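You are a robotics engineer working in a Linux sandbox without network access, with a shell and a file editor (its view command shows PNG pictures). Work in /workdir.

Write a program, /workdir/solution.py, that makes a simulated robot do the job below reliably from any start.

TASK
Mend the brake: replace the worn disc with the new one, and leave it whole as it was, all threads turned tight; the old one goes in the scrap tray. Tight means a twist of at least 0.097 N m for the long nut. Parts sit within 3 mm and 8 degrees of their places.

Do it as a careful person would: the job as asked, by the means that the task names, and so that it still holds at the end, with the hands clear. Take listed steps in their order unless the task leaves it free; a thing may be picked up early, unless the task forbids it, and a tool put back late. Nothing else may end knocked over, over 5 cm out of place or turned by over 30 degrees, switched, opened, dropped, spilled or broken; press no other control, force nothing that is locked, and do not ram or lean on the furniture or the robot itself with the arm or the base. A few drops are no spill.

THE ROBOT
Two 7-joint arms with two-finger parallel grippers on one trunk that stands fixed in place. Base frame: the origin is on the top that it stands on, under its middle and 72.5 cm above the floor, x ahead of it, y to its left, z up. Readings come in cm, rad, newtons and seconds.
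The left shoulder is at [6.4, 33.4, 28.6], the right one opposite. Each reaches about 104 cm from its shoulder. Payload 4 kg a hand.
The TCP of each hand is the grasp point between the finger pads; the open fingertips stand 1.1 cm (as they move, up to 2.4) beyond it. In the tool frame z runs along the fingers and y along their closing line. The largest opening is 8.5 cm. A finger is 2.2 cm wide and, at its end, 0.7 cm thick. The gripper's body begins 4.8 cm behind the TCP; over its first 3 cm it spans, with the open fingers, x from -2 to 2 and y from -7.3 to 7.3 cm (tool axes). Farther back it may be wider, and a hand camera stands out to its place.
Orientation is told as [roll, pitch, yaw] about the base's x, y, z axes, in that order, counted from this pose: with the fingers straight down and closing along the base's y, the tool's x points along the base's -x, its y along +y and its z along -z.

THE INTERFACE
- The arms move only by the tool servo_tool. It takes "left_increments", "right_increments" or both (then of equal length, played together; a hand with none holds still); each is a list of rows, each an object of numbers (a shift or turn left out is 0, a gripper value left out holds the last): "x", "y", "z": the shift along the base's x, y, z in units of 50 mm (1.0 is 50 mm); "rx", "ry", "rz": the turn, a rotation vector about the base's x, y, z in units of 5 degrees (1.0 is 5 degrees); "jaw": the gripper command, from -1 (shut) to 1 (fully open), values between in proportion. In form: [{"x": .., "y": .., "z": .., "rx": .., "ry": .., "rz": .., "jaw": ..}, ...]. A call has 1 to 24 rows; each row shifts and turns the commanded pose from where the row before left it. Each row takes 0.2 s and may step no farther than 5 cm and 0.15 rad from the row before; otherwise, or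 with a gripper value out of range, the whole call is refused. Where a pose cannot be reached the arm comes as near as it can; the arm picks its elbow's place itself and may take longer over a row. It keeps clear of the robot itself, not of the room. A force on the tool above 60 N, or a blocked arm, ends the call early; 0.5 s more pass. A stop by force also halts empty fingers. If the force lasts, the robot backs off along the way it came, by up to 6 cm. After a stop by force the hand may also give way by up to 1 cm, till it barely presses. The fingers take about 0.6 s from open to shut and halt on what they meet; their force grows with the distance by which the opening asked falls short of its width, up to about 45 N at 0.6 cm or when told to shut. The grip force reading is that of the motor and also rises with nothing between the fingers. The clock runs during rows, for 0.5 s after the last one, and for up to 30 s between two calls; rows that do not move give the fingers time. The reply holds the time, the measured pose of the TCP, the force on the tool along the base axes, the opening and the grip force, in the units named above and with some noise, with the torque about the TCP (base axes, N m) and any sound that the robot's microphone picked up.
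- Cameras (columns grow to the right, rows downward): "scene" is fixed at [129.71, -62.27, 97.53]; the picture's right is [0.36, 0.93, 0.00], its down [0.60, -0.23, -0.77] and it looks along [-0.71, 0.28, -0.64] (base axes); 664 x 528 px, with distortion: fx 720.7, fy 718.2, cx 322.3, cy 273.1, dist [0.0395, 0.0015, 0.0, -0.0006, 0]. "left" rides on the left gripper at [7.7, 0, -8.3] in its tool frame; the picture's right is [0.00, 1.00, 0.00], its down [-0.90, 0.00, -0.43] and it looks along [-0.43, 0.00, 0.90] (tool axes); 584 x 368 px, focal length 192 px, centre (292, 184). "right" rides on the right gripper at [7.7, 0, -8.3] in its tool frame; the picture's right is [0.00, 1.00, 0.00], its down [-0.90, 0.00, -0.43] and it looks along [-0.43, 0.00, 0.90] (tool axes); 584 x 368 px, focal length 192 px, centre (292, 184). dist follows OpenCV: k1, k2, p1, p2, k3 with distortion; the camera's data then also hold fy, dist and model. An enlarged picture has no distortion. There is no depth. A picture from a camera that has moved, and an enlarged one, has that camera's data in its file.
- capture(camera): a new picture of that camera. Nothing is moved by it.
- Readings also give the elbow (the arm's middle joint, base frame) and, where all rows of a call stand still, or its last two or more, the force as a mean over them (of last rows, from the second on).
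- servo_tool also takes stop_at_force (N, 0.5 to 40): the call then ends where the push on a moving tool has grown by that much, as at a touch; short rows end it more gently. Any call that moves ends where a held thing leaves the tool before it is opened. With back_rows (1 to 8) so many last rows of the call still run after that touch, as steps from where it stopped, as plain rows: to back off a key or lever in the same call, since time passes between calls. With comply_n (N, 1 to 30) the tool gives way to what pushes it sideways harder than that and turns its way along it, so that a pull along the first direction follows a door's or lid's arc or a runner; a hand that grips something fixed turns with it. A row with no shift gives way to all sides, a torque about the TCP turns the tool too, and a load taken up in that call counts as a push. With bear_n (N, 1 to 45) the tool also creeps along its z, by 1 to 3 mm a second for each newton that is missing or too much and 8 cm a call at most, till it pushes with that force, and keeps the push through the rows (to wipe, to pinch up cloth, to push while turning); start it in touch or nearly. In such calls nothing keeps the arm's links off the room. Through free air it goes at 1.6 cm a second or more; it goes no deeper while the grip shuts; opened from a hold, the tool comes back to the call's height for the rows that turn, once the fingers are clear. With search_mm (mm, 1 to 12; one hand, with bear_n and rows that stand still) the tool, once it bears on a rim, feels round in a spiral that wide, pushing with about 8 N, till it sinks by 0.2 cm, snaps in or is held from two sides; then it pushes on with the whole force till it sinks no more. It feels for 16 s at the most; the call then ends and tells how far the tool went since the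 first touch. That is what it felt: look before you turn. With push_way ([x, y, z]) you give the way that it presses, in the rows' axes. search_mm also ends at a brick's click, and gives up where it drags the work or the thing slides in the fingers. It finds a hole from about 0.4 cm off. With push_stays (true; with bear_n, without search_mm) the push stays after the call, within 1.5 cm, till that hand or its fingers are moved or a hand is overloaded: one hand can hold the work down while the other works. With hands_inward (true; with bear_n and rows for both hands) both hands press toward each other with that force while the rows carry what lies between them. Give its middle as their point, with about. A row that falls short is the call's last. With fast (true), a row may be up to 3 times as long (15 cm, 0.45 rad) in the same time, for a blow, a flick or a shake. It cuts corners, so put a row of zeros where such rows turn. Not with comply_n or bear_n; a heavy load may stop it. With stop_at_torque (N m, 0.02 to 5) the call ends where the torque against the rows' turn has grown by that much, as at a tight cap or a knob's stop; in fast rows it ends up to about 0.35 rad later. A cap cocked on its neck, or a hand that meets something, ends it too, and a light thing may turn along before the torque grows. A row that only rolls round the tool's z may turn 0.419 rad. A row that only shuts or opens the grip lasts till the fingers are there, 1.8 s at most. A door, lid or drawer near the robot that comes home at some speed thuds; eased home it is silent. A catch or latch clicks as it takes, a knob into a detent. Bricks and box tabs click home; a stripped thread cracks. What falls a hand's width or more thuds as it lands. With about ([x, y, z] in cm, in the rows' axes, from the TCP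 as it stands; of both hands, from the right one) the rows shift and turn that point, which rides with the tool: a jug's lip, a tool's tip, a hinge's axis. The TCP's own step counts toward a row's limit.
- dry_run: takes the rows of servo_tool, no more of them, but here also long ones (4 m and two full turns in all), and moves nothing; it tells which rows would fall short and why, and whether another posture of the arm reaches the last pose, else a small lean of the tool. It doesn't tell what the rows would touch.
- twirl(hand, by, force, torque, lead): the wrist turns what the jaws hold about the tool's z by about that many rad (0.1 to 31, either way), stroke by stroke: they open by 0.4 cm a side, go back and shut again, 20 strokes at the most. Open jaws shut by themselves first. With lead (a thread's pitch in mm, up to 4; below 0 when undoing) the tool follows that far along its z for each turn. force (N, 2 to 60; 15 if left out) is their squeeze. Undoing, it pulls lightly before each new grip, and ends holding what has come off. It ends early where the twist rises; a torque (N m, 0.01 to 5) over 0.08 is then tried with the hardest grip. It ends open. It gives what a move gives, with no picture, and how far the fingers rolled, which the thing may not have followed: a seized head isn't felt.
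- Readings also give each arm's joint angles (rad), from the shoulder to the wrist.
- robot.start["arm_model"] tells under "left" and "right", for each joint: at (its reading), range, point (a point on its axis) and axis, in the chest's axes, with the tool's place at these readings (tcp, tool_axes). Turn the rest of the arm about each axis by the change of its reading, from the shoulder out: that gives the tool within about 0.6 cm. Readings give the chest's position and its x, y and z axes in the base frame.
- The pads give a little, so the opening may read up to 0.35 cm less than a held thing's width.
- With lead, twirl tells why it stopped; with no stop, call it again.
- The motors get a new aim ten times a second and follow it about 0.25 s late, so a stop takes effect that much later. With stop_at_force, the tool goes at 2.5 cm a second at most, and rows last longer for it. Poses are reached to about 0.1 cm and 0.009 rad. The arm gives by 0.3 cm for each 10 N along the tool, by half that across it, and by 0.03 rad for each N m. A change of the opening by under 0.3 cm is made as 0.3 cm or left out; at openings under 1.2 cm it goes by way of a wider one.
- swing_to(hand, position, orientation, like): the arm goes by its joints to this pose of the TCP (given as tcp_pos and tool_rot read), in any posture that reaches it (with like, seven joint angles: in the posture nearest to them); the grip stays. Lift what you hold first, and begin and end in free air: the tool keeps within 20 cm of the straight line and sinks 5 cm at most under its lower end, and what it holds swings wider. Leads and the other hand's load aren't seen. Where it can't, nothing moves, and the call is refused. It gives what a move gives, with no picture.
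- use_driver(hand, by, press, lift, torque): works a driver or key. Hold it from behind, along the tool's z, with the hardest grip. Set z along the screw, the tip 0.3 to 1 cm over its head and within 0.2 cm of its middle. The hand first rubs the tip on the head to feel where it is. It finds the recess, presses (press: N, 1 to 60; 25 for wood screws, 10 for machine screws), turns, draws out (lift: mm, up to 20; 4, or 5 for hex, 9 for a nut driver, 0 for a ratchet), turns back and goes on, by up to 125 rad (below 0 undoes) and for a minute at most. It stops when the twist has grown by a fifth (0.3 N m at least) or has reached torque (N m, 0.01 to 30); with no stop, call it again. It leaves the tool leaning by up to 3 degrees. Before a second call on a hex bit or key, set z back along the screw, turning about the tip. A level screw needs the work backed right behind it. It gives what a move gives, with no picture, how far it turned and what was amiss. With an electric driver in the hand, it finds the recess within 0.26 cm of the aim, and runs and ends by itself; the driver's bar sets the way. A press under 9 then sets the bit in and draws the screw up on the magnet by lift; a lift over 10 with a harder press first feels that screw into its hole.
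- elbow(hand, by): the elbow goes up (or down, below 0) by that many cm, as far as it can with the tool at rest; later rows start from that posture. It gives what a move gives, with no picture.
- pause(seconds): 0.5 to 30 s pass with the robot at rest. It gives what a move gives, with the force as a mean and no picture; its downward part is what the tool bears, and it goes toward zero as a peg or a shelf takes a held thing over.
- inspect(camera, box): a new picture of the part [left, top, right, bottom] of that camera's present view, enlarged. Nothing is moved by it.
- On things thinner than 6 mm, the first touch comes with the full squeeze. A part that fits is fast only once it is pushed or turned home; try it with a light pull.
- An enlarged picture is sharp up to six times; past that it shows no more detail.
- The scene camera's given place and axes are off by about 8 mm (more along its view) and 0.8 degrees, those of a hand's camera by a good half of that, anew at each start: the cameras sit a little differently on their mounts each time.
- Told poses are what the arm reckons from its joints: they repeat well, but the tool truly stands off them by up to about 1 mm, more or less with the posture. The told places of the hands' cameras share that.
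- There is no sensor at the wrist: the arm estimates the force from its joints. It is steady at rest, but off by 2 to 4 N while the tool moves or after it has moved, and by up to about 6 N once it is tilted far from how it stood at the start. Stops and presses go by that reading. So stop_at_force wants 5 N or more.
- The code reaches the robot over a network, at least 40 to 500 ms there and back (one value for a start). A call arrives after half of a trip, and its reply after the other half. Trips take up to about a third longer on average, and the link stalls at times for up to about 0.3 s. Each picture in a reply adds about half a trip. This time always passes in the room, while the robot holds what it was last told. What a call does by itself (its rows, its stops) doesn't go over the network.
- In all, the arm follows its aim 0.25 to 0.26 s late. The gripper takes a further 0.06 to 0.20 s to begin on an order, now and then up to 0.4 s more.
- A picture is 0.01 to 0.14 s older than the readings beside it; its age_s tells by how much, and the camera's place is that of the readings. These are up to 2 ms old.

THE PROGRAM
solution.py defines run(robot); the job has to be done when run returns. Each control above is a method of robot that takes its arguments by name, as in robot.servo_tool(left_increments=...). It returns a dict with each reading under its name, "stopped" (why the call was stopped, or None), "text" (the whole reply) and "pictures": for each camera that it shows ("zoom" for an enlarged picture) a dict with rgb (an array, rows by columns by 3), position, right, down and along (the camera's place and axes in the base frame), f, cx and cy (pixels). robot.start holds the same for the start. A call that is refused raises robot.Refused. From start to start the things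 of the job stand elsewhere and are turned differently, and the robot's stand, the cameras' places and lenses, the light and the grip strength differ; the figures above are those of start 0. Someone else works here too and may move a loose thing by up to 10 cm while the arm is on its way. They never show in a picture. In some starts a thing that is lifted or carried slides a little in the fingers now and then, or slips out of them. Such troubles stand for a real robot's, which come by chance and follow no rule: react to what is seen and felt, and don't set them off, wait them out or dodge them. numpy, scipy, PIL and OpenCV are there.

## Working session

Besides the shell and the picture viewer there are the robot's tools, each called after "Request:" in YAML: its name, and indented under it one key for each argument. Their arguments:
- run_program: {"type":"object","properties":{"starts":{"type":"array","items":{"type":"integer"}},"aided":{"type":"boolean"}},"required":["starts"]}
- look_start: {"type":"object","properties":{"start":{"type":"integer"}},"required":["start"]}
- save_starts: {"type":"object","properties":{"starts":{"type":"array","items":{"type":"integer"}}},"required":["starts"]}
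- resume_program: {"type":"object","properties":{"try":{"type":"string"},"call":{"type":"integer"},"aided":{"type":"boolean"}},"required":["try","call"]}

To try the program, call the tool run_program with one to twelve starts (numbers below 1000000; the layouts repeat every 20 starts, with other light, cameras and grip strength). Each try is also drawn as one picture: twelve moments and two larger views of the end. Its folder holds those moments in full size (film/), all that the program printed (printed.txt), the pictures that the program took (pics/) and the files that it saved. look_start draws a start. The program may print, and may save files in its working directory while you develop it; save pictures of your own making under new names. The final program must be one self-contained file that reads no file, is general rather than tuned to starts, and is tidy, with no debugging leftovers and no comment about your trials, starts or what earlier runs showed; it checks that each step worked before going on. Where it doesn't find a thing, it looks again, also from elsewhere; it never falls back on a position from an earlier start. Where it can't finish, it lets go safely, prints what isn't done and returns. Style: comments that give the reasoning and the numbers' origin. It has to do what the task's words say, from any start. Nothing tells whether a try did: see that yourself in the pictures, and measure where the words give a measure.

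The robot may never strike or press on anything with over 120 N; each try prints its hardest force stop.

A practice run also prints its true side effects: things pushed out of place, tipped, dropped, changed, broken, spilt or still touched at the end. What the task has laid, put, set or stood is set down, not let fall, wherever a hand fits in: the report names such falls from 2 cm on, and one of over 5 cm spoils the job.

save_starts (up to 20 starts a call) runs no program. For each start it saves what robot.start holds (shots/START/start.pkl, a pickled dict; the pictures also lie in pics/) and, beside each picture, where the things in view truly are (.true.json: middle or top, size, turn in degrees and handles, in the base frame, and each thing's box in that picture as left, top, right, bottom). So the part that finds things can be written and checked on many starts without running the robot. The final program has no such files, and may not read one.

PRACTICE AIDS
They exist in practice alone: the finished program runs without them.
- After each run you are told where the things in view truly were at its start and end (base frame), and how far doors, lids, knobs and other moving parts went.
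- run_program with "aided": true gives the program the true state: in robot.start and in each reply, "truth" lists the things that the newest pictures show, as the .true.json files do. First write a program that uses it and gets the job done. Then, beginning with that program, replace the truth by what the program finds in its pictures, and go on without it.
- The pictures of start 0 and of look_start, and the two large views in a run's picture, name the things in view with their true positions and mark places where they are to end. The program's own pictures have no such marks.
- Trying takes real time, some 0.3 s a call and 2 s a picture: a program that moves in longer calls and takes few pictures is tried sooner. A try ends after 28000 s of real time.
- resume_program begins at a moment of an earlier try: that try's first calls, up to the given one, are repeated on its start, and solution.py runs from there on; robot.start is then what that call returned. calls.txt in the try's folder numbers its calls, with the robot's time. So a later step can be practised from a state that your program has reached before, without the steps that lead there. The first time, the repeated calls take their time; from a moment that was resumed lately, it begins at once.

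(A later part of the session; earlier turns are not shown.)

```bash
cd /workdir && sed -n 1,330p src/f_job.py
```

```text
# ---------------------------------------------------------------- finding things

class Finder:
    """Knows the things of the job, and finds them with the working arm's camera."""

    def __init__(self, robot):
        self.robot = robot
        self.arms = [Arm(robot, side) for side in ("left", "right")]
        self.arm = self.spare = self.bench = None
        self.hood = Part("hood", HOOD_LIES, "green")
        self.nuts = [Part(f"long nut {k}", NUT_LIES, "yellow") for k in (1, 2, 3)]
        self.magnet = Part("magnet", MAGNET_LIES)
        self.worn = Part("worn disc", DISC_LIES)
        self.new = Part("new disc", DISC_LIES, "yellow")
        self.tray = Thing("scrap tray", TRAY, "red")
        self.parts = [self.hood, *self.nuts, self.magnet, self.worn, self.new]
        self.things = self.parts + [self.tray]

    def travel(self, goal, opening=None):
        """Bring the hand to a pose by a way that clears all that is known."""
        arm = self.arm
        for attempt in range(2):
            why = arm.trace(self.bench.route(arm, goal, 2.5), opening)
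            if not why and apart(goal, arm.pose)[0] < 1.0:
                return arm.go(goal) if apart(goal, arm.pose)[0] > 0.2 else None
            arm.aim = arm.pose
            if why and why != OUT_OF_REACH:         # it has met something
                break
        if flat(place_of(goal - arm.pose)) < 5:
            self.bench.refused.append(goal)
        raise Trouble(f"the hand can't get there: {why}")

    def others(self, thing):
        """The other parts whose places are known."""
        return [other for other in self.parts if other is not thing and other.pose is not None]

    def look(self, thing, point=None, half=None):
        """A view of a thing, with everything that may hide it as screens."""
        arm = self.arm
        view = arm.look(point, half)
        view.screens = [(PLATE, self.bench.plate)] + [
            (other.shape, arm.pose @ arm.grasp if other is arm.holding else other.pose)
            for other in self.others(thing)]
        return view

    # The motor

    def survey(self):
        """Find the motor in the first pictures, or else in new ones from other bearings."""
        pictures = self.robot.start["pictures"].values()
        for bearing in (-0.5, 0.5, 0.0, None):
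            for place in hood_candidates([View(picture) for picture in pictures])[:3]:
                with suppress(Trouble):
                    if self.visit(place):
                        return
            if bearing is None:
                raise Impasse("the motor is not to be seen")
            for arm in self.arms:
                arm.stand_by(bearing)
            pictures = [self.robot.capture(camera=name)["pictures"][name]
                        for name in ("scene", "left", "right")]

    def visit(self, place):
        """Look for the hood at a place; if it is there, calibrate on it and map the bench."""
        # 42 cm out lies the middle of the ring in which a hand can work upright.
        arm, spare = sorted(self.arms, key=lambda arm: abs(flat(place - arm.shoulder) - 42))
        self.arm, self.spare, yaw = arm, spare, arm.easy_yaw(place)
        # The spare arm keeps its bearing, where the air is known to be free, or turns to
        # nearly straight ahead if that is farther from the motor.
        spare.stand_by(max(spare.bearing(place_of(spare.pose)), -0.175 * np.sign(spare.shoulder[1]),
                           key=lambda bearing: abs(wrap(bearing - spare.bearing(place)))))
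        arm.rise(HIGH)
        if not arm.swing(pose(place + UP * HIGH, yaw)):
            arm.go(pose(place + UP * HIGH, yaw))
        views, sightings, overviews = [], [], []

        def sight_hood(half, span):
            # Uncalibrated, the hood may seem a centimetre too high or too low.
            view = arm.look(place + UP * 15, half)
            where, score = locate(view, HOOD, pose(place + UP * HOOD_SEAT), span,
                                  sigma=UPRIGHT, count=1, heights=np.arange(-1.6, 1.7, 0.4))
            if score > SEEN:
                views.append(view)
                sightings.append(where)
            return score > SEEN

        if not sight_hood(14, 6):
            return False
        place = place_of(sightings[0]) * [1, 1, 0]
        arm.go(pose(place + UP * HIGH, yaw - 1.3))
        overviews.append(arm.look())
        for turn, z, back in ((-1.3, 25, 0), (0, 28, 6), (1.3, 24, 0)):
            arm.go(pose(place + UP * z + heading(yaw + turn) * back, yaw + turn))
            sight_hood(9, 2.5)
        arm.rise(HIGH)
        overviews.append(arm.look())
        mount, hood, score = calibrate(views, sightings)
        if len(views) < 3 or score < SEEN:
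            return False
        arm.mount = mount
        for view in views + overviews:
            view.remount(mount)
        self.hood.mount(hood)
        plate, _ = locate(views[0], PLATE, at_height(hood, 0), 0.3)
        self.map_bench(plate, overviews)
        return True

    def map_bench(self, plate, overviews):
        """Find the new disc and the tray, with more views from beside the motor if need be."""
        arm, bearing = self.arm, self.arm.bearing(place_of(plate))
        for aside, turn in ((0.5, -1.3), (0.5, 1.3), (-0.5, 1.3), (-0.5, -1.3), (None, None)):
            self.new.pose, self.tray.pose = spot(self.new, overviews), spot(self.tray, overviews)
            if aside is None or not (self.new.pose is None or self.tray.pose is None):
                break
            point = arm.shoulder * [1, 1, 0] + heading(bearing + aside) * 48
            with suppress(Trouble):
                arm.go(pose(point + UP * HIGH, arm.easy_yaw(point) + turn))
            overviews.append(arm.look())
        self.bench = Bench(plate, overviews, self.things, [arm.shoulder for arm in self.arms])

    def uncover(self, part, shape, z):
        """Find the part that has come to light on the motor's axis; gives the view of it."""
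        arm, axis = self.arm, self.bench.motor
        for turn in (0.0, 1.0, -1.0):
            self.travel(pose(axis + UP * 21.5, arm.easy_yaw(axis) + turn), MAX_OPENING)
            view = arm.look(axis + UP * (z + 2), 6)
            where, score = locate(view, shape, pose(axis + UP * z), 0.3)
            if score > SEEN:
                part.mount(where)
                return view
        raise Trouble(f"the {part.name} is not to be seen on the motor")

    def find_clamp(self):
        view = self.uncover(self.magnet, CLAMPED_MAGNET, MAGNET_SEAT)
        self.bench.studs = list(carried(self.magnet.pose, STUDS))
        for nut, stud in zip(self.nuts, self.bench.studs):
            nut.mount(locate(view, NUT, at_height(pose(stud), NUT_SEAT), 0.15)[0])

    # Loose things

    def sight(self, thing, span=1.0):
        """Look closely at a thing where it should be; if it is there, its pose is updated."""
        shape, lying = thing.outline, abs(thing.pose[2, 2]) < 0.5
        view = self.look(thing, shape.middle(thing.pose), shape.radius + span + 0.8)
        where, score = locate(view, shape, thing.pose, span, 0.0 if lying else np.pi)
        if score < SURE and shape.radius > 1 and not thing.mounted:
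            # It may lean on something; a freer fit has to agree clearly better to count.
            leaning, better = fit([view], shape, where, ANYHOW, 0.3)
            if better > score + 0.15:
                where, score = leaning, better
        # Less will do for a loose thing that is found just where it was.
        seen = score > SEEN or (score > 0.4 and not thing.mounted and apart(where, thing.pose)[0] < 0.3)
        if seen:
            thing.pose = where
        return seen

    def viewpoints(self, point):
        """Bring the hand to one free pose after another that looks down on a point, and then
        on the bench round the motor."""
        arm, bench = self.arm, self.bench
        ring = [bench.motor + heading(arm.bearing(bench.motor) + k * QUARTER) * 20 for k in (1, -1, 0, 2)]
        for place, turn in ([(point, turn) for turn in (0.0, 1.3, -1.3)]
                            + [(place, turn) for turn in (1.3, -1.3) for place in ring]):
            reach = np.clip(flat(place - arm.shoulder), 30, 58)
            place = arm.shoulder * [1, 1, 0] + heading(arm.bearing(place)) * reach
            hands = np.array([pose(place + UP * z, arm.easy_yaw(place) + turn) for z in (28, HIGH)])
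            free = bench.room(hands, hand_spheres(MAX_OPENING), bench.solids() + bench.stand) > MARGIN
            # Each hand is some 20 cm across with its camera.
            if free.any() and flat(place - place_of(self.spare.pose)) > 27:
                with suppress(Trouble):
                    self.travel(hands[free.argmax()], None if arm.holding else MAX_OPENING)
                    yield

    def hunt(self, thing):
        """Find a thing that isn't where it was: from above that place, then from elsewhere."""
        if thing.pose is not None:
            thing.lose()
        last = self.bench.motor if thing.lost_at is None else thing.lost_at
        for _ in self.viewpoints(last):
            view = self.look(thing)
            if thing is self.tray:
                thing.pose = spot(thing, [view])
            else:
                for point in self.clues(thing, view, last):
                    if self.identify(thing, point):
                        break
            if thing.pose is not None:
                return
        raise Impasse(f"the {thing.name} is not to be seen")

    def clues(self, part, view, last):
        """Points at which a wide view may show a part, the nearest to its last place first."""
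        points = colour_spots(view, part, self.others(part)) if part.colour else []
        if part.shape is NUT:           # from right above, glare may leave it little colour
            points.append(last * [1, 1, 0] + UP * NUT.height / 2)
        else:
            for lie in (part.lies[0], part.lies[-1]):
                rest = shifted(part.shape.resting(lie.lean), last * [1, 1, 0])
                points += map(part.shape.middle, search(view, lie.shape, rest, 24, np.pi, count=2))
            points.append(self.bench.motor + UP * 14)
        kept = []
        for point in points:
            if all(flat(point - other) > 0.5 * part.shape.radius for other in kept):
                kept.append(point)
        return sorted(kept, key=lambda point: flat(point - last))[:7]

    def identify(self, part, point):
        """Look for a part along the line of sight to a point. Tells if it is there."""
        bench, shape = self.bench, part.shape
        span = 1.5 + 0.4 * shape.radius
        view = self.look(part, point, shape.radius + span + 1)
        if shape is NUT:                # its colour marks it to within 0.4 cm
            spots = [spot for spot in colour_spots(view, part, self.others(part)) if flat(spot - point) < 3]
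            if not spots:
                return False
            point, span = min(spots, key=lambda spot: flat(spot - point)), 0.8
        where, score = None, 0.0
        for method in (locate_resting, locate_askew):
            if score < SURE:
                where, score = likeliest([(where, score)] + [
                    result for floor in bench.floors(view, part, point)
                    for result in method(view, part, point, span, floor) if self.credible(view, part, *result)])
        if where is None:
            return False
        part.pose, middle = where, shape.middle(where)
        if score < SURE or not part.on_bench or min(
                bench.gap(middle, bench.solids(skip=part)), bench.to_unknown[bench.cell(middle)]) < shape.radius + 1:
            self.take_bearings(part, view)
        if part.pose is not None and part.seat is not None:
            part.mounted = (flat(place_of(part.pose - part.seat)) < 0.4 and lean_of(part.pose) < 0.1
                            and part.pose[2, 3] < STUD_TOP)
        return part.pose is not None

    def credible(self, view, part, where, score):
        """Whether a fit may be the part: on the bench, of its colour, and not its twin or a
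        poor likeness of something else that is known to be there."""
        middle, covered = part.shape.middle(where), view.silhouette(part.shape, where)
        if score < SEEN or not covered.any() or self.bench.to_edge[self.bench.cell(middle)] == 0:
            return False
        # The new disc's lining makes up 0.4 of it; the worn disc and the magnet show no yellow.
        coloured = (view.tint(part.colour or "yellow")[covered].sum()
                    > (0.35 if part.shape is NUT else 0.2) * (~view.glare()[covered]).sum())
        return coloured == bool(part.colour) and not any(
            (other.shape is part.shape or score < SURE)
            and np.linalg.norm(middle - other.shape.middle(other.pose)) < 1.1 for other in self.others(part))

    def take_bearings(self, part, first):
        """Fix a part's height and lean with a second view, since one tells them poorly.
        If no second view shows it, it is given up as a mistake."""
        shape, seen, back = part.outline, part.pose, self.arm.aim
        part.pose = None
        for _ in islice(self.viewpoints(shape.middle(seen)), 4):
            if np.linalg.norm(place_of(self.arm.pose @ CAMERA) - first.eye) < 7:
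                continue
            views = [first, self.look(part, shape.middle(seen), shape.radius + 3)]
            again, _ = locate(views[1], shape, seen, 2.0, 0.0, count=2)
            middle = triangulate(views, [shape.middle(seen), shape.middle(again)])
            where, score = fit(views, shape, shifted(seen, middle - shape.middle(seen)), ANYHOW)
            if all(self.credible(view, part, where, score) for view in views):
                sunk = part.shape.resting(lean_of(where))[2, 3] - where[2, 3]
                part.pose = shifted(where, UP * max(sunk, 0))       # nothing lies in the bench
                return
        self.travel(back)


# ---------------------------------------------------------------- handling them

class Handler(Finder):
    """Takes parts and sets them down."""

    def approach(self, part, hold):
        """Hover short of a hold and look. Unless the part has moved too far for that hold, go
        in until the hand is there or touches, and give the pose that it went for."""
        arm, planned = self.arm, part.pose @ hold
        self.travel(planned @ pose(UP * HOVER), arm.grip.wide)
        if not self.sight(part, 0.3 if part.mounted else 1.2):
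            part.lose()
            raise Trouble(f"the {part.name} is not where it was")
        hand = part.pose @ hold
        distance, angle = apart(planned, hand)
        if distance > 0.6 or angle > 0.2:
            return None
        arm.go(hand @ pose(UP * 3.0), exact=True)
        arm.lower(hand, step=0.5)
        return hand

    def pick(self, part, goals):
        """Grip a part so that it can be brought to one of the goals. Tells if there is such a hold."""
        arm = self.arm
        for attempt in range(6):
            best = self.bench.best_hold(arm, part, goals)
            if best is None:
                return False
            part.pose, arm.grip, hold = best
            arm.lie, hand = part.lie, self.approach(part, hold)
            if hand is None:
                continue
            if apart(hand, arm.pose)[0] < 0.45 and abs(arm.jaw(0) - arm.grip.width) < 0.25:
                arm.holding, arm.grasp = part, np.linalg.inv(arm.pose) @ part.pose
                arm.grasp[1, 3] = np.linalg.inv(hold)[1, 3]         # the fingers centre it
                if part.mounted and not part.handled:
                    # They also draw the hand over it, which shows its seat as the arm reckons.
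                    part.seat = arm.pose @ arm.grasp
                part.handled = True
                return True
            self.let_go()
            if attempt % 2:
                self.bench.refused.append(hand)
        raise Trouble(f"the {part.name} could not be gripped")

    def check_grasp(self):
        """See how the held part lies in the fingers, and note it if it has slid."""
        arm, shape = self.arm, self.arm.lie.shape
        expected = arm.pose @ arm.grasp
        view = arm.look(carried(expected, shape.points.mean(0)), shape.radius + 1)
        arm.grasp = np.linalg.inv(view.hand) @ locate_held(view, shape, expected)

    def lift(self):
        """Draw the held part straight up: off the motor's studs, or just clear of the bench."""
        arm, part = self.arm, self.arm.holding
        z = (arm.pose @ arm.grasp)[2, 3]
        arm.rise(arm.aim[2, 3] + max(STUD_TOP + 1.2 - z if z > 9 else 0.0, 1.5), step=0.6)
        part.mounted = False
        self.check_grasp()

    def let_go(self):
        """Open the fingers and back off along them."""
        arm = self.arm
        if arm.holding:
            arm.release()
```

```bash
cd /workdir && sed -n 330,660p src/f_job.py
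```

```text
            arm.release()
        arm.jaw(arm.grip.wide)
        arm.aim = arm.pose
        arm.go(arm.aim @ pose(UP * HOVER), step=1.5)

    def bring(self, target, above):
        """Carry the held part to some way above a pose, and see how it lies in the fingers.
        It stays clear of the things around until then, since it may have slid."""
        arm, bench = self.arm, self.bench
        hand = shifted(target, UP * above) @ np.linalg.inv(arm.grasp)
        z, = bench.safe_heights(hand[None], load_spheres(arm), bench.solids(skip=arm.holding))
        self.travel(at_height(hand, z))
        self.check_grasp()

    def set_down(self, target):
        """Stand the held part at a pose and let go of it. Tells if it came to rest there."""
        arm = self.arm
        self.bring(target, 3.0)
        hand = target @ np.linalg.inv(arm.grasp)
        above = at_height(hand, max(arm.z - 0.5, hand[2, 3] + 3.0))
        arm.go(above)
        if arm.lower(shifted(hand, UP * -2.5), step=0.4):
            early = arm.z - hand[2, 3]
            if early < 0.55:
                arm.release().pose = target
                self.let_go()
                return True
            # Either something lies under it or it has sagged unseen; another place will tell.
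            arm.grasp = np.linalg.inv(arm.pose) @ shifted(arm.pose @ arm.grasp, UP * -min(early, 1.5))
        arm.rise(above[2, 3], step=1.0)
        return False

    def park(self):
        """Set the held part down on the bare bench: nearer to upright if the hold allows."""
        arm, part, tried = self.arm, self.arm.holding, []
        for attempt in range(4):
            targets = (self.bench.best_goal(arm, self.bench.places(arm, part, lean, tried))
                       for lean in arm.lie.aims)
            target = next((target for target in targets if target is not None), None)
            if target is None:
                break
            if self.set_down(target):
                return self.sight(part) or self.hunt(part)
            tried.append(place_of(target))
        raise Impasse(f"there is no free place on the bench for the {part.name}")

    def drag(self, part):
        """Draw a part that can't be gripped into the open, with the shut fingertips on top of it."""
        arm, best = self.arm, self.bench.best_drag(self.arm, part)
        if best is None:
            part.lose()                 # its pose may be wrong: it is to be looked at anew
            self.bench.refused.clear()
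            raise Trouble(f"the {part.name} lies where the hand can't take it")
        arm.grip, (hand, way) = TOUCHING, best
        if self.approach(part, np.linalg.inv(part.pose) @ hand) is not None:
            if arm.lower(shifted(arm.aim, UP * -1.0)):
                arm.press([step_row(np.eye(4), pose(way / 10))] * 10, bear_n=TOUCH)
            arm.rise(arm.z + 1.0, step=0.5)
            self.let_go()
            self.hunt(part)

    def shift(self, part):
        """Move a part to a good place on the bench, righting it by one step if that can be done."""
        if any(self.pick(part, self.bench.places(self.arm, part, lean)) for lean in part.lie.aims):
            self.lift()
            self.park()
        else:
            self.drag(part)

    def take(self, part, goals):
        """Pick up a part with a hold that serves at a goal; if there is none as it lies,
        right it and move it to an easier place first."""
        if part.pose is None:
            self.hunt(part)
        for attempt in range(10):
            if self.pick(part, goals):
                return self.lift()
            self.shift(part)
        raise Impasse(f"the {part.name} can't be brought to its place")

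    def withdraw(self):
        """Bring the hand high over the motor, and the arm back into its easy posture."""
        arm, motor = self.arm, self.bench.motor
        goal = pose(motor + UP * HIGH, arm.easy_yaw(motor))
        try:
            self.travel(goal)
        except Trouble:
            arm.rise(HIGH)
        if arm.z > TALL + 5 and abs(arm.postures(goal)[0] - arm.read("joint angles")).max() > 1.0:
            arm.swing(goal)

    def free_hand(self):
        """Let go of a part that is in its place; lay down any other."""
        part = self.arm.holding
        if part and part.mounted:
            self.let_go()
        elif part:
            self.lift()
            self.park()


# ---------------------------------------------------------------- the job

THREAD_PITCH = 1.25     # mm
THREAD_TURN = 37.5      # rad from where a nut's thread takes to where it is tight
TIGHT = 0.097           # N m, as the task asks


def number_after(words, text):
    match = re.search(words + r" *(-?[\d.]*\d)", text)
    return float(match.group(1)) if match else 0.0


class Job(Handler):
    def steps(self):
        """Each step goes by the present state of things, so it can be begun again."""
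        return ([("find the motor", self.survey)]
                + [(f"take off the {part.name}", partial(self.take_off, part))
                   for part in (self.hood, *self.nuts, self.magnet)]
                + [("put the worn disc in the scrap tray", self.scrap)]
                + [(f"fit the {part.name}", partial(self.put_on, part))
                   for part in (self.new, self.magnet, *self.nuts, self.hood)])

    def persist(self, step, attempts=12):
        """Do a step; after any trouble, put things in order and begin it again."""
        for attempt in range(1, attempts + 1):
            try:
                if attempt > 1:
                    self.recover()
                return step()
            except Trouble as trouble:
                if isinstance(trouble, Impasse) or attempt == attempts:
                    raise
                print(f"Trying again: {trouble}.")

    def recover(self):
        """Empty the hand, find what is lost, and clear away what lies on other things."""
        if self.bench is None:
            return
        self.free_hand()
        self.withdraw()
        for part in [part for part in self.parts if part.pose is None and part.lost_at is not None]:
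            with suppress(Impasse):     # it may come to light before it is needed
                self.hunt(part)
                # What has fallen may have struck others.
                for other in self.others(part):
                    if not other.mounted and flat(place_of(other.pose - part.pose)) < other.shape.radius + 12:
                        self.hunt(other)
        for part in self.parts:
            if not (part.pose is None or part.mounted or part.on_bench
                    or part is self.worn and self.scrapped()):
                self.shift(part)

    def finish(self):
        """Leave with the hand empty and clear of the work."""
        arm = self.arm
        if self.bench is None:
            return
        with suppress(Trouble):
            self.free_hand()
        with suppress(Trouble):
            # With no proper place for it, a part is lowered onto whatever is below.
            if arm.holding and arm.lower(at_height(arm.aim, 2.0), step=0.5):
                self.let_go()
        with suppress(Trouble):
            self.withdraw()

    # Taking apart

    def take_off(self, part):
        if part.seat is None:
            self.find_clamp()
        if not part.mounted:
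            return
        # A nut is first turned where it is.
        goals = (Goals(part.pose, lean=part.seat_lean) if part.shape is NUT
                 else self.bench.places(self.arm, part, 0.0))
        if not self.pick(part, goals):
            raise Impasse(f"the {part.name} is out of reach")
        if part.shape is NUT:
            self.unscrew(part)
        self.lift()
        self.park()

    def twirl(self, nut, **arguments):
        """One call's worth of strokes. Gives why it stopped and how far the fingers rolled."""
        arm = self.arm
        arm.holding = None              # the fingers open between strokes
        reply = arm.call("twirl", hand=arm.side, **arguments)
        arm.aim = arm.pose
        nut.pose = arm.pose @ arm.grasp
        if abs(arm.read("opening") - arm.grip.width) < 0.3:
            arm.holding = nut
        return reply["stopped"] or "", abs(number_after("fingers rolled:", reply["text"]))

    def unscrew(self, nut):
        # The thread is six turns long, and a call makes two or three.
        for attempt in range(6):
            why, _ = self.twirl(nut, by=-31, lead=-THREAD_PITCH)
            if "come off" in why and self.arm.holding:
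                return
            if "come off" in why or "left the tool" in why:
                break
        self.let_go()
        raise Trouble(f"the {nut.name} did not come off into the fingers")

    def scrapped(self):
        """Whether the worn disc lies flat on the tray's floor."""
        if self.worn.pose is None or self.tray.pose is None:
            return False
        x, y, z = carried(np.linalg.inv(self.tray.pose), DISC.middle(self.worn.pose))
        return abs(x) < TRAY_HALVES[0] - 3 and abs(y) < TRAY_HALVES[1] - 3 and z < 2.3

    def tray_places(self):
        """Goals on the tray's floor, 1.7 cm or more from its walls. Either side may be up."""
        poses = np.array([pose((x, y, TRAY_FLOOR), yaw) @ DISC.resting(lean)
                          for x, y in ((0, 0), (2.2, 0), (-2.2, 0), (0, 1.2), (0, -1.2))
                          for yaw in ALL_ROUND for lean in (0.0, np.pi)])
        return Goals(self.tray.pose @ poses, -0.1 * np.linalg.norm(poses[:, :2, 3], axis=1), free=True)

    def scrap(self):
        arm, worn, tray = self.arm, self.worn, self.tray
        if worn.seat is None:
            self.uncover(worn, DISC, DISC_SEAT)
        if tray.pose is None:
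            self.hunt(tray)
        if not self.scrapped():
            self.take(worn, self.tray_places())
        while arm.holding:
            target, before = self.bench.best_goal(arm, self.tray_places()), tray.pose
            if target is None:
                raise Trouble("the tray is out of reach with this hold")
            self.bring(target, 8.0)
            if not self.sight(tray, 2.0):
                self.hunt(tray)
            if apart(before, tray.pose)[0] < 1.0:
                if not self.set_down(tray.pose @ np.linalg.inv(before) @ target):
                    raise Trouble("the worn disc doesn't reach the tray's floor")
                if not self.sight(worn):
                    self.hunt(worn)
        if not self.scrapped():
            raise Trouble("the worn disc is not in the tray")
        self.new.seat = worn.seat

    # Putting together

    def put_on(self, part):
        arm = self.arm
        self.take_off(part)             # an earlier attempt may have left it on badly
        # Hexagons go on any of six ways; hood and magnet go back just as they were.
        ways = 6 if part.shape.period == SIXTH else 1
        seats = Goals([turned(part.seat, k * SIXTH) for k in range(ways)], lean=part.seat_lean)
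        self.take(part, seats)
        target = self.bench.best_goal(arm, seats)
        if target is not None:
            self.bring(target, STUD_TOP + 2.6 - target[2, 3])
            target = self.bench.best_goal(arm, seats)
        if target is None:
            raise Trouble(f"the {part.name} has slid too far in the fingers")
        self.seat(part, target)
        part.mounted = True
        if part.shape is NUT:
            self.tighten(part)
        self.let_go()
        part.pose = target
        if not self.sight(part, 0.3):
            part.lose()
            raise Trouble(f"the {part.name} is not in its place")

    def seat(self, part, target):
        """Lower the held part into its place; a nut as far as its thread lets it."""
        arm = self.arm
        # A nut's thread takes 0.75 cm up, and it stands 1.45 cm up on the stud's tip. The
        # other parts stand 2 cm or more too high if they miss.
        rest, slack = (0.75, 0.35) if part.shape is NUT else (0.0, 0.4)
        hand = shifted(target, UP * rest) @ np.linalg.inv(arm.grasp)

        def home():
            return arm.z - hand[2, 3] < slack

        arm.go(at_height(target, STUD_TOP + 0.8) @ np.linalg.inv(arm.grasp), exact=True)
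        arm.lower(shifted(hand, UP * -0.5), step=0.3)
        if not home():
            arm.press([{}, {}], bear_n=10, search_mm=4)
        if not home() and part is not self.hood:
            # A hexagon or three holes may also miss by their turn: rock it by 8 degrees.
            arm.press([{"rz": 0.4}] * 4 + [{"rz": -0.4}] * 8 + [{"rz": 0.4}] * 4, bear_n=8)
        if part is self.hood:
            # Its snap fit takes up to 30 N, and is heard.
            for attempt in range(3):
                arm.press([{}] * 12, bear_n=35)
                if "snap" in arm.reply["text"]:
                    break
            else:
                raise Trouble("the hood does not snap on")
        if not home():
            raise Trouble(f"the {part.name} does not go home")

    def tighten(self, nut):
        """Turn a nut down to twice the twist asked for. A weak grip slips round the hexagon
        before that, and a third over it is then enough. An early stop means a cocked nut."""
        total = 0.0
        while total < 1.6 * THREAD_TURN:
            why, rolled = self.twirl(nut, by=31, lead=THREAD_PITCH, torque=round(2 * TIGHT, 1))
            total += max(rolled, 1.0)
            tight = "torque asked" in why or number_after("slip, at about", why) > 1.33 * TIGHT
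            if tight and total > 0.8 * THREAD_TURN:
                return
            if why:
                break
        self.let_go()
        raise Trouble(f"the {nut.name} does not turn tight")


def run(robot):
    job = Job(robot)
    steps = job.steps()
    for index, (_, step) in enumerate(steps):
        try:
            job.persist(step)
        except Trouble as trouble:
            print(f"Stopped: {trouble}. Not done: " + "; ".join(name for name, _ in steps[index:]))
            break
    job.finish()
```

```bash
cd /workdir && cat dev/hooks.py dev/chaos_big.py dev/chaos_nut.py dev/off.py dev/brief.sh; ls; ls runs 2>/dev/null | tail -5
```

```text
# ======== development hooks
import warnings; warnings.filterwarnings('ignore', 'Gimbal')
import pickle as _pk, time as _time, sys as _sys
np.set_printoptions(precision=3, suppress=True, linewidth=200)
LOG = []
_logf = open('log.txt', 'w')
def say(*a):
    print(*a, file=_logf, flush=True)
_truth = {}
def _note_truth(reply):
    """Tell how the things in view moved."""
    out = []
    for t in reply.get('truth') or []:
        if 'centre' in t and t['name'] != 'leaflet':
            out.append((t['name'].split()[-1] if t['name'] != 'new disc' else 'new', tuple(t['centre']), t['yaw'], t['tilt']))
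    new = [o for o in out if o not in _truth]
    for o in out: _truth[o] = 1
    return new
_look = Arm.look
def _logged_look(self, point=None, half=None):
    v = _look(self, point, half)
    p = dict(v.picture); p['rgb'] = cv2.imencode('.png', v.rgb)[1].tobytes()
    LOG.append(dict(picture=p, mount=self.mount.copy(), hand=v.hand, opening=v.opening, side=self.side,
                    holding=self.holding and self.holding.name, grasp=None if self.grasp is None else self.grasp.copy(),
                    truth=_last.get('truth'), where=_sys._getframe(1).f_code.co_name, time=self.reply['time'], point=point))
    say('   look', len(LOG) - 1, LOG[-1]['where'], _note_truth(_last) or '')
    return v
Arm.look = _logged_look
_last = {}
_count = [0]
class _Spy:
    def __init__(self, robot): self._r = robot
    def __getattr__(self, name):
        f = getattr(self._r, name)
        if name in ('start', 'Refused') or not callable(f): return f
        def call(**kw):
            _count[0] += 1
            try: r = f(**kw)
            except Exception as e:
                say('  REFUSED', name, str(e)[:300]); raise
            _last.clear(); _last.update(r)
            if name not in ('capture', 'inspect', 'dry_run'):
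                side = kw.get('hand') or ('left' if 'left_increments' in kw else 'right')
                if name == 'pause': side = _JOB[0].arm.side if _JOB else 'right'
                g = lambda k: r[f'{side}_{k}']
                rows = kw.get(f'{side}_increments', [])
                opts = {k: v for k, v in kw.items() if 'increments' not in k and k not in ('hand', 'position', 'orientation', 'like')}
                extra = [l[:150] for l in r['text'].split('\n') if not l.startswith(('left_', 'right_', 'chest', 'time', 'stopped')) and 'joints allow' not in l and l != r['stopped']]
                fr = _sys._getframe(1); names = []
                while fr and len(names) < 6:
                    if fr.f_code.co_name not in ('call', 'play', 'trace', '<lambda>', 'run', '<module>', 'wrapped') and fr.f_code.co_filename.endswith('solution.py'): names.append(fr.f_code.co_name)
                    fr = fr.f_back
                say(f"  #{_count[0]} {r['time']:.0f}s {'<'.join(names[:3])} n{len(rows)} {opts or ''} p{g('tcp_pos')} r{g('tool_rot')} F{g('ft_force')} o{g('opening')} q{np.round(g('joint angles'), 1).tolist()}".replace(', ', ','), (r['stopped'] or '')[:120], extra or '')
            return r
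        return call
def _fmt(x):
    if isinstance(x, Thing): return x.name
    if isinstance(x, np.ndarray) and x.shape == (4, 4):
        return f"{np.round(place_of(x), 2).tolist()}@{np.degrees(Rotation.from_matrix(x[:3, :3]).as_euler('xyz'))[::-1].round(1).tolist()}".replace(', ', ',')
    if isinstance(x, (tuple, list)): return '(' + ','.join(_fmt(y) for y in x[:4]) + ')'
    if isinstance(x, (float, np.floating)): return f'{x:.2f}'
    if isinstance(x, (bool, np.bool_, str, int)) or x is None: return str(x)
    return '.'
def _watch(cls, name, after=None):
    f = getattr(cls, name)
    def wrapped(self, *a, **k):
        t = _time.process_time()
        try: r = f(self, *a, **k)
        except Trouble as e:
            say(' TROUBLE in', name, e); raise
        say(f' {name}({",".join(_fmt(x) for x in a[:2] if isinstance(x, (Thing, str)))}) -> {_fmt(r)}', after(self, *a) if after else '')
        return r
    setattr(cls, name, wrapped)
_locate = locate
def locate(view, shape, guess, *a, **k):
    r = _locate(view, shape, guess, *a, **k)
    if _sys._getframe(1).f_code.co_name not in ('spot', 'attempt'): say('     locate', _fmt(r))
    return r
def _tell(name):
    f = globals()[name]
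    def g(*a, **k):
        r = f(*a, **k); say('     ' + name, _fmt(r)); return r
    globals()[name] = g
_tell('spot')
_cred = Job.credible
def _credible(self, view, part, where, score):
    r = _cred(self, view, part, where, score)
    if score > 0.5: say('     locate_ credible', _fmt(where), f'{score:.2f}', r)
    return r
Job.credible = _credible
_JOB = []
_init = Job.__init__
def _job_init(self, robot):
    _init(self, robot); _JOB.append(self)
Job.__init__ = _job_init
for _n in ('visit', 'pick', 'set_down', 'take_off', 'scrap', 'put_on', 'shift', 'drag', 'recover', 'park', 'withdraw'): _watch(Job, _n)
_watch(Job, 'hunt', lambda s, p: _fmt(p.pose))
_watch(Job, 'identify', lambda s, p, pt: f'{pt.round(1)} {_fmt(p.pose)} mounted {getattr(p, "mounted", 0)}')
_watch(Job, 'take_bearings', lambda s, p, v: _fmt(p.pose))
_cg = Job.check_grasp
def _check(self):
    before = self.arm.grasp.copy(); log = []
    global fit
    real = fit
    def spy(*a, **k):
        r = real(*a, **k); log.append(r); return r
    fit = spy
    try: _cg(self)
    finally: fit = real
    best = max(log, key=lambda r: r[1])
    say(' check_grasp', self.arm.holding.name, f'{log[0][1]:.2f}/{best[1]:.2f}', 'fit', _fmt(np.linalg.inv(self.arm.pose) @ best[0]), 'was', _fmt(before),
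        'CHANGED ' + _fmt(self.arm.grasp) if apart(before, self.arm.grasp)[0] > 1e-6 else '')
Job.check_grasp = _check
for _n in ('best_hold', 'best_goal', 'best_drag'): _watch(Bench, _n)

# state dumps for resuming: plain data only
def _dump(job, tag):
    if job.bench is None: return
    arm, b = job.arm, job.bench
    state = dict(call=_count[0], side=arm.side, mount=arm.mount, grasp=arm.grasp, aim=arm.aim,
                 holding=arm.holding and arm.holding.name, step=_step[0],
                 lie=next(((p.name, p.lies.index(arm.lie), arm.lie.grips.index(arm.grip)) for p in job.parts if arm.lie in p.lies and arm.grip in arm.lie.grips), None),
                 things={t.name: {k: v for k, v in vars(t).items() if k in ('pose', 'seat', 'mounted', 'lost_at', 'handled')} for t in job.things},
                 bench={k: (v.astype(np.float16) if k.startswith('to_') else v) for k, v in vars(b).items() if k not in ('things', 'points')},
                 start={k: v for k, v in job.robot.start.items() if k in ('arm_model', 'chest position')},
                 size=arm.picture_size, focal=arm.focal)
    _pk.dump(state, open(f'state_{_count[0]}.pkl', 'wb')); say('STATE', tag, _count[0])
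_step = [0]
_rec = Job.recover
def _recover(self):
    _dump(self, 'recover'); return _rec(self)
Job.recover = _recover
_fin = Job.finish
def _finish(self):
    _dump(self, 'finish'); return _fin(self)
Job.finish = _finish
_persist = Job.persist
def _logged_persist(self, step, **k):
    say('STEP', _step[0], self.steps()[_step[0]][0])
    if _step[0] in (6, 7, 9, 12): _dump(self, 'step')
    r = _persist(self, step, **k); _step[0] += 1; return r
Job.persist = _logged_persist
def _restore(robot, path):
    s = _pk.load(open(path, 'rb'))
    class R:
        def __getattr__(self, n): return getattr(robot, n)
    r = R(); r.start = dict(robot.pause(seconds=0.5)); _count[0] = s['call'] + 1
    r.start.update(s['start']); pic = dict(rgb=np.zeros(s['size'][::-1] + (3,), np.uint8), f=s['focal'])
    r.start['pictures'] = dict(left=pic, right=pic)
    job = Job(r); arm = job.arm = job.arms[s['side'] == 'right']; job.spare = job.arms[s['side'] != 'right']
    arm.mount, arm.grasp, arm.aim = s['mount'], s['grasp'], s['aim']
    named = {t.name: t for t in job.things}
    for n, v in s['things'].items(): vars(named[n]).update(v)
    arm.holding = named.get(s['holding']); arm.lie = s['lie'] and named[s['lie'][0]].lies[s['lie'][1]]; arm.grip = arm.lie and arm.lie.grips[(s['lie'] + (0,))[2]]
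    b = job.bench = Bench.__new__(Bench); vars(b).update(s['bench']); b.things = job.things
    b.stand = [(p, x, y, 6.5 if r == 8 else r, t) for p, x, y, r, t in b.stand]
    b.to_unknown, b.to_edge = b.to_unknown.astype(float), b.to_edge.astype(float)
    xs, ys = np.meshgrid(*[np.arange(-MAP_HALF, MAP_HALF, CELL)] * 2, indexing="ij")
    b.points = b.motor + np.dstack([xs, ys, 0 * xs]); _step[0] = s['step']
    return job

# practice only: let a carried part fall now and then
CHAOS = dict(p=0.0, most=0, only=None)
_rng = np.random.default_rng()
_travel = Job.travel
def _chaos_travel(self, goal, opening=None):
    arm = self.arm
    names = [f.function for f in __import__('inspect').stack()[:8]]
    if (arm.holding and CHAOS['most'] > 0 and 'bring' in names and _rng.random() < CHAOS['p']
            and (not CHAOS['only'] or any(w in arm.holding.name for w in CHAOS['only']))):
        poses = self.bench.route(arm, goal, 2.5)
        if len(poses) > 3:
            CHAOS['most'] -= 1
            poses = poses[:_rng.integers(2, len(poses)) + 1]
            rows = [step_row(a, b) for a, b in zip([arm.aim] + poses, poses)]
            rows[-2].update(jaw_row(arm.grip.width + 1.2))
            say('CHAOS', arm.holding.name, _fmt(poses[-1] @ arm.grasp))
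            arm.aim = poses[-1]; arm.play(rows + [jaw_row(0)] + [{}] * 4)
    return _travel(self, goal, opening)
Job.travel = _chaos_travel
_run = run
def _finally():
    _pk.dump(LOG, open('log.pkl', 'wb')); say('cpu', _time.process_time())
def run(robot):
    try: _run(_Spy(robot))
    finally: _finally()
CHAOS.update(p=0.4, most=3, only=('hood', 'disc', 'magnet'))
CHAOS.update(p=0.5, most=3, only=["nut"])
# offline helpers (exec'd after the modules)
import pickle, glob, json, time, sys
from PIL import Image, ImageDraw
np.set_printoptions(precision=3, suppress=True, linewidth=200)
def load(run, mount=True):
    L = pickle.load(open(glob.glob(f'runs/{run}*')[0] + '/log.pkl', 'rb'))
    for e in L:
        p = e['picture']; p['rgb'] = cv2.imdecode(np.frombuffer(p['rgb'], np.uint8), 1)
        e['view'] = View(p, e['mount'] if mount else None, e['hand'], e['opening'])
    return L
def draw(view, items, text='', k=1):
    im = Image.fromarray(view.rgb).resize((view.rgb.shape[1]*k, view.rgb.shape[0]*k)); d = ImageDraw.Draw(im)
    for shape, where in items:
        px, n, ok = view.outline(shape, where)
        for (u, v), o in zip((px+0.5)*k-0.5, ok):
            d.ellipse([u-1, v-1, u+1, v+1], fill=(255, 0, 255) if o else (0, 120, 255))
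    d.text((3, 3), text, fill=(255, 255, 0)); return im
def sheet(ims, cols, out='pics/a.png', sc=1):
    ims = [i if isinstance(i, Image.Image) else Image.fromarray(i) for i in ims]
    if sc != 1: ims = [i.resize((int(i.width*sc), int(i.height*sc)), Image.LANCZOS) for i in ims]
    w = max(i.width for i in ims); h = max(i.height for i in ims)
    W = Image.new('RGB', (w*cols, h*((len(ims)+cols-1)//cols)))
    for k, i in enumerate(ims): W.paste(i, ((k % cols)*w, (k//cols)*h))
    W.save(out)
def truth(e, name):
    for t in e['truth'] or []:
        if t['name'] == name and 'centre' in t: return t
def stage1(s):
    L = load(f'01[34]_start{s}/'[:-1] + '/'[:0]) if False else None
    d = [g for g in glob.glob('runs/01[34]_start*') if g.endswith(f'_start{s}')][0]
    L = pickle.load(open(d + '/log.pkl', 'rb')); m = L[-1]['mount']
    for e in L:
        p = e['picture']; p['rgb'] = cv2.imdecode(np.frombuffer(p['rgb'], np.uint8), 1)
        e['view'] = View(p, m, e['hand'], e['opening'])
    T = {}
    for c in ('scene', 'left', 'right'):
        for t in json.load(open(f'shots/{s}/pics/000_{c}.true.json'))['things']: T.setdefault(t['name'], t)
    h = T['brake hood']
    return L, pose([*h['centre'][:2], 0], np.radians(h['yaw'])), T
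def true_pose(t, z=0):
    return pose([*t.get('centre', t.get('top'))[:2], z], np.radians(t['yaw']))
class FakeRobot:
    def __init__(self, s): self.start = pickle.load(open(f'shots/{s}/start.pkl', 'rb'))
def scene(s):
    """A Job as it stands after the survey, rebuilt from the first stage's logs."""
    L, hood, T = stage1(s)
    job = Job(FakeRobot(s)); place = place_of(hood)
    job.arm = arm = sorted(job.arms, key=lambda arm: abs(flat(place - arm.shoulder) - 42))[0]
    over = [e['view'] for e in L if e['point'] is None][:2]
    job.hood.mount(pose(place + UP * HOOD_SEAT))
    job.new.pose = true_pose(T['new disc']); job.tray.pose = true_pose(T['scrap tray'])
    job.bench = Bench(hood, over, job.things, [a.shoulder for a in job.arms])
    return job, over, T
def map_image(job, over, extra=(), k=1):
    b = job.bench
    img = np.zeros(b.points.shape, np.float32); n = np.zeros(b.points.shape[:2] + (1,), np.float32)
    for v in over:
        px = v.project(b.points); ok = (v.framed(px) & ~v.behind_fingers(b.points))[..., None]
        img += v.sample(v.rgb, px) * ok; n += ok
    img = img / np.maximum(n, 1)
    img[b.to_unknown == 0] = img[b.to_unknown == 0] * 0.6 + [100, 0, 0]
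    img[b.to_edge == 0] = img[b.to_edge == 0] * 0.6 + [0, 0, 100]
    reach = np.linalg.norm((b.points - job.arm.shoulder)[..., :2], axis=2)
    for r in (30, 68): img[abs(reach - r) < 0.15] = (0, 255, 255)
    img[abs(b.distance(b.points - UP * 50, b.solids() + b.stand)) < 0.15] = (255, 255, 0)
    for p, r in extra: img[abs(np.linalg.norm((b.points - p)[..., :2], axis=2) - r) < 0.2] = (255, 0, 255)
    return img.clip(0, 255).astype(np.uint8)[::-1, ::-1][40:-40, 40:-40]
def restore(run, call=None):
    """A Job from a dumped state (the last one by default)."""
    d = glob.glob(f'runs/{run}')[0]
    files = sorted(glob.glob(d + '/state_*.pkl'), key=lambda f: int(f.split('_')[-1][:-4]))
    s = pickle.load(open(f'{d}/state_{call}.pkl' if call else files[-1], 'rb'))
    r = FakeRobot(int(d.split('start')[-1]) % 20); r.start.update(s['start'])
    job = Job(r); arm = job.arm = job.arms[s['side'] == 'right']; job.spare = job.arms[s['side'] != 'right']
    arm.mount, arm.grasp, arm.aim = s['mount'], s['grasp'], s['aim']
    named = {t.name: t for t in job.things}
    for n, v in s['things'].items(): vars(named[n]).update(v)
    b = job.bench = Bench.__new__(Bench); vars(b).update(s['bench']); b.things = job.things
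    b.stand = [(p, x, y, 6.5 if r == 8 else r, t) for p, x, y, r, t in b.stand]
    b.to_unknown, b.to_edge = b.to_unknown.astype(float), b.to_edge.astype(float)
    xs, ys = np.meshgrid(*[np.arange(-MAP_HALF, MAP_HALF, CELL)] * 2, indexing="ij")
    b.points = b.motor + np.dstack([xs, ys, 0 * xs])
    return job
def deg(p, a): return pose(p, *np.radians(a))
#!/bin/bash
# brief.sh run [from to]: the log without servo lines
grep -n -v "^  #\|^     locate\|best_goal\|^   look [0-9]* look $\|withdraw()" runs/$1/log.txt | awk -F: -v a=${2:-0} -v b=${3:-99999} '$1>=a && $1<=b' | cut -c1-${W:-210}
build.sh
dev
lastrun.sh
off.sh
old
pics
runs
sheet.py
shots
solution.py
src
start0
summ.py
029_start119
029_start120
029_start131
029_start135
029_start137
```

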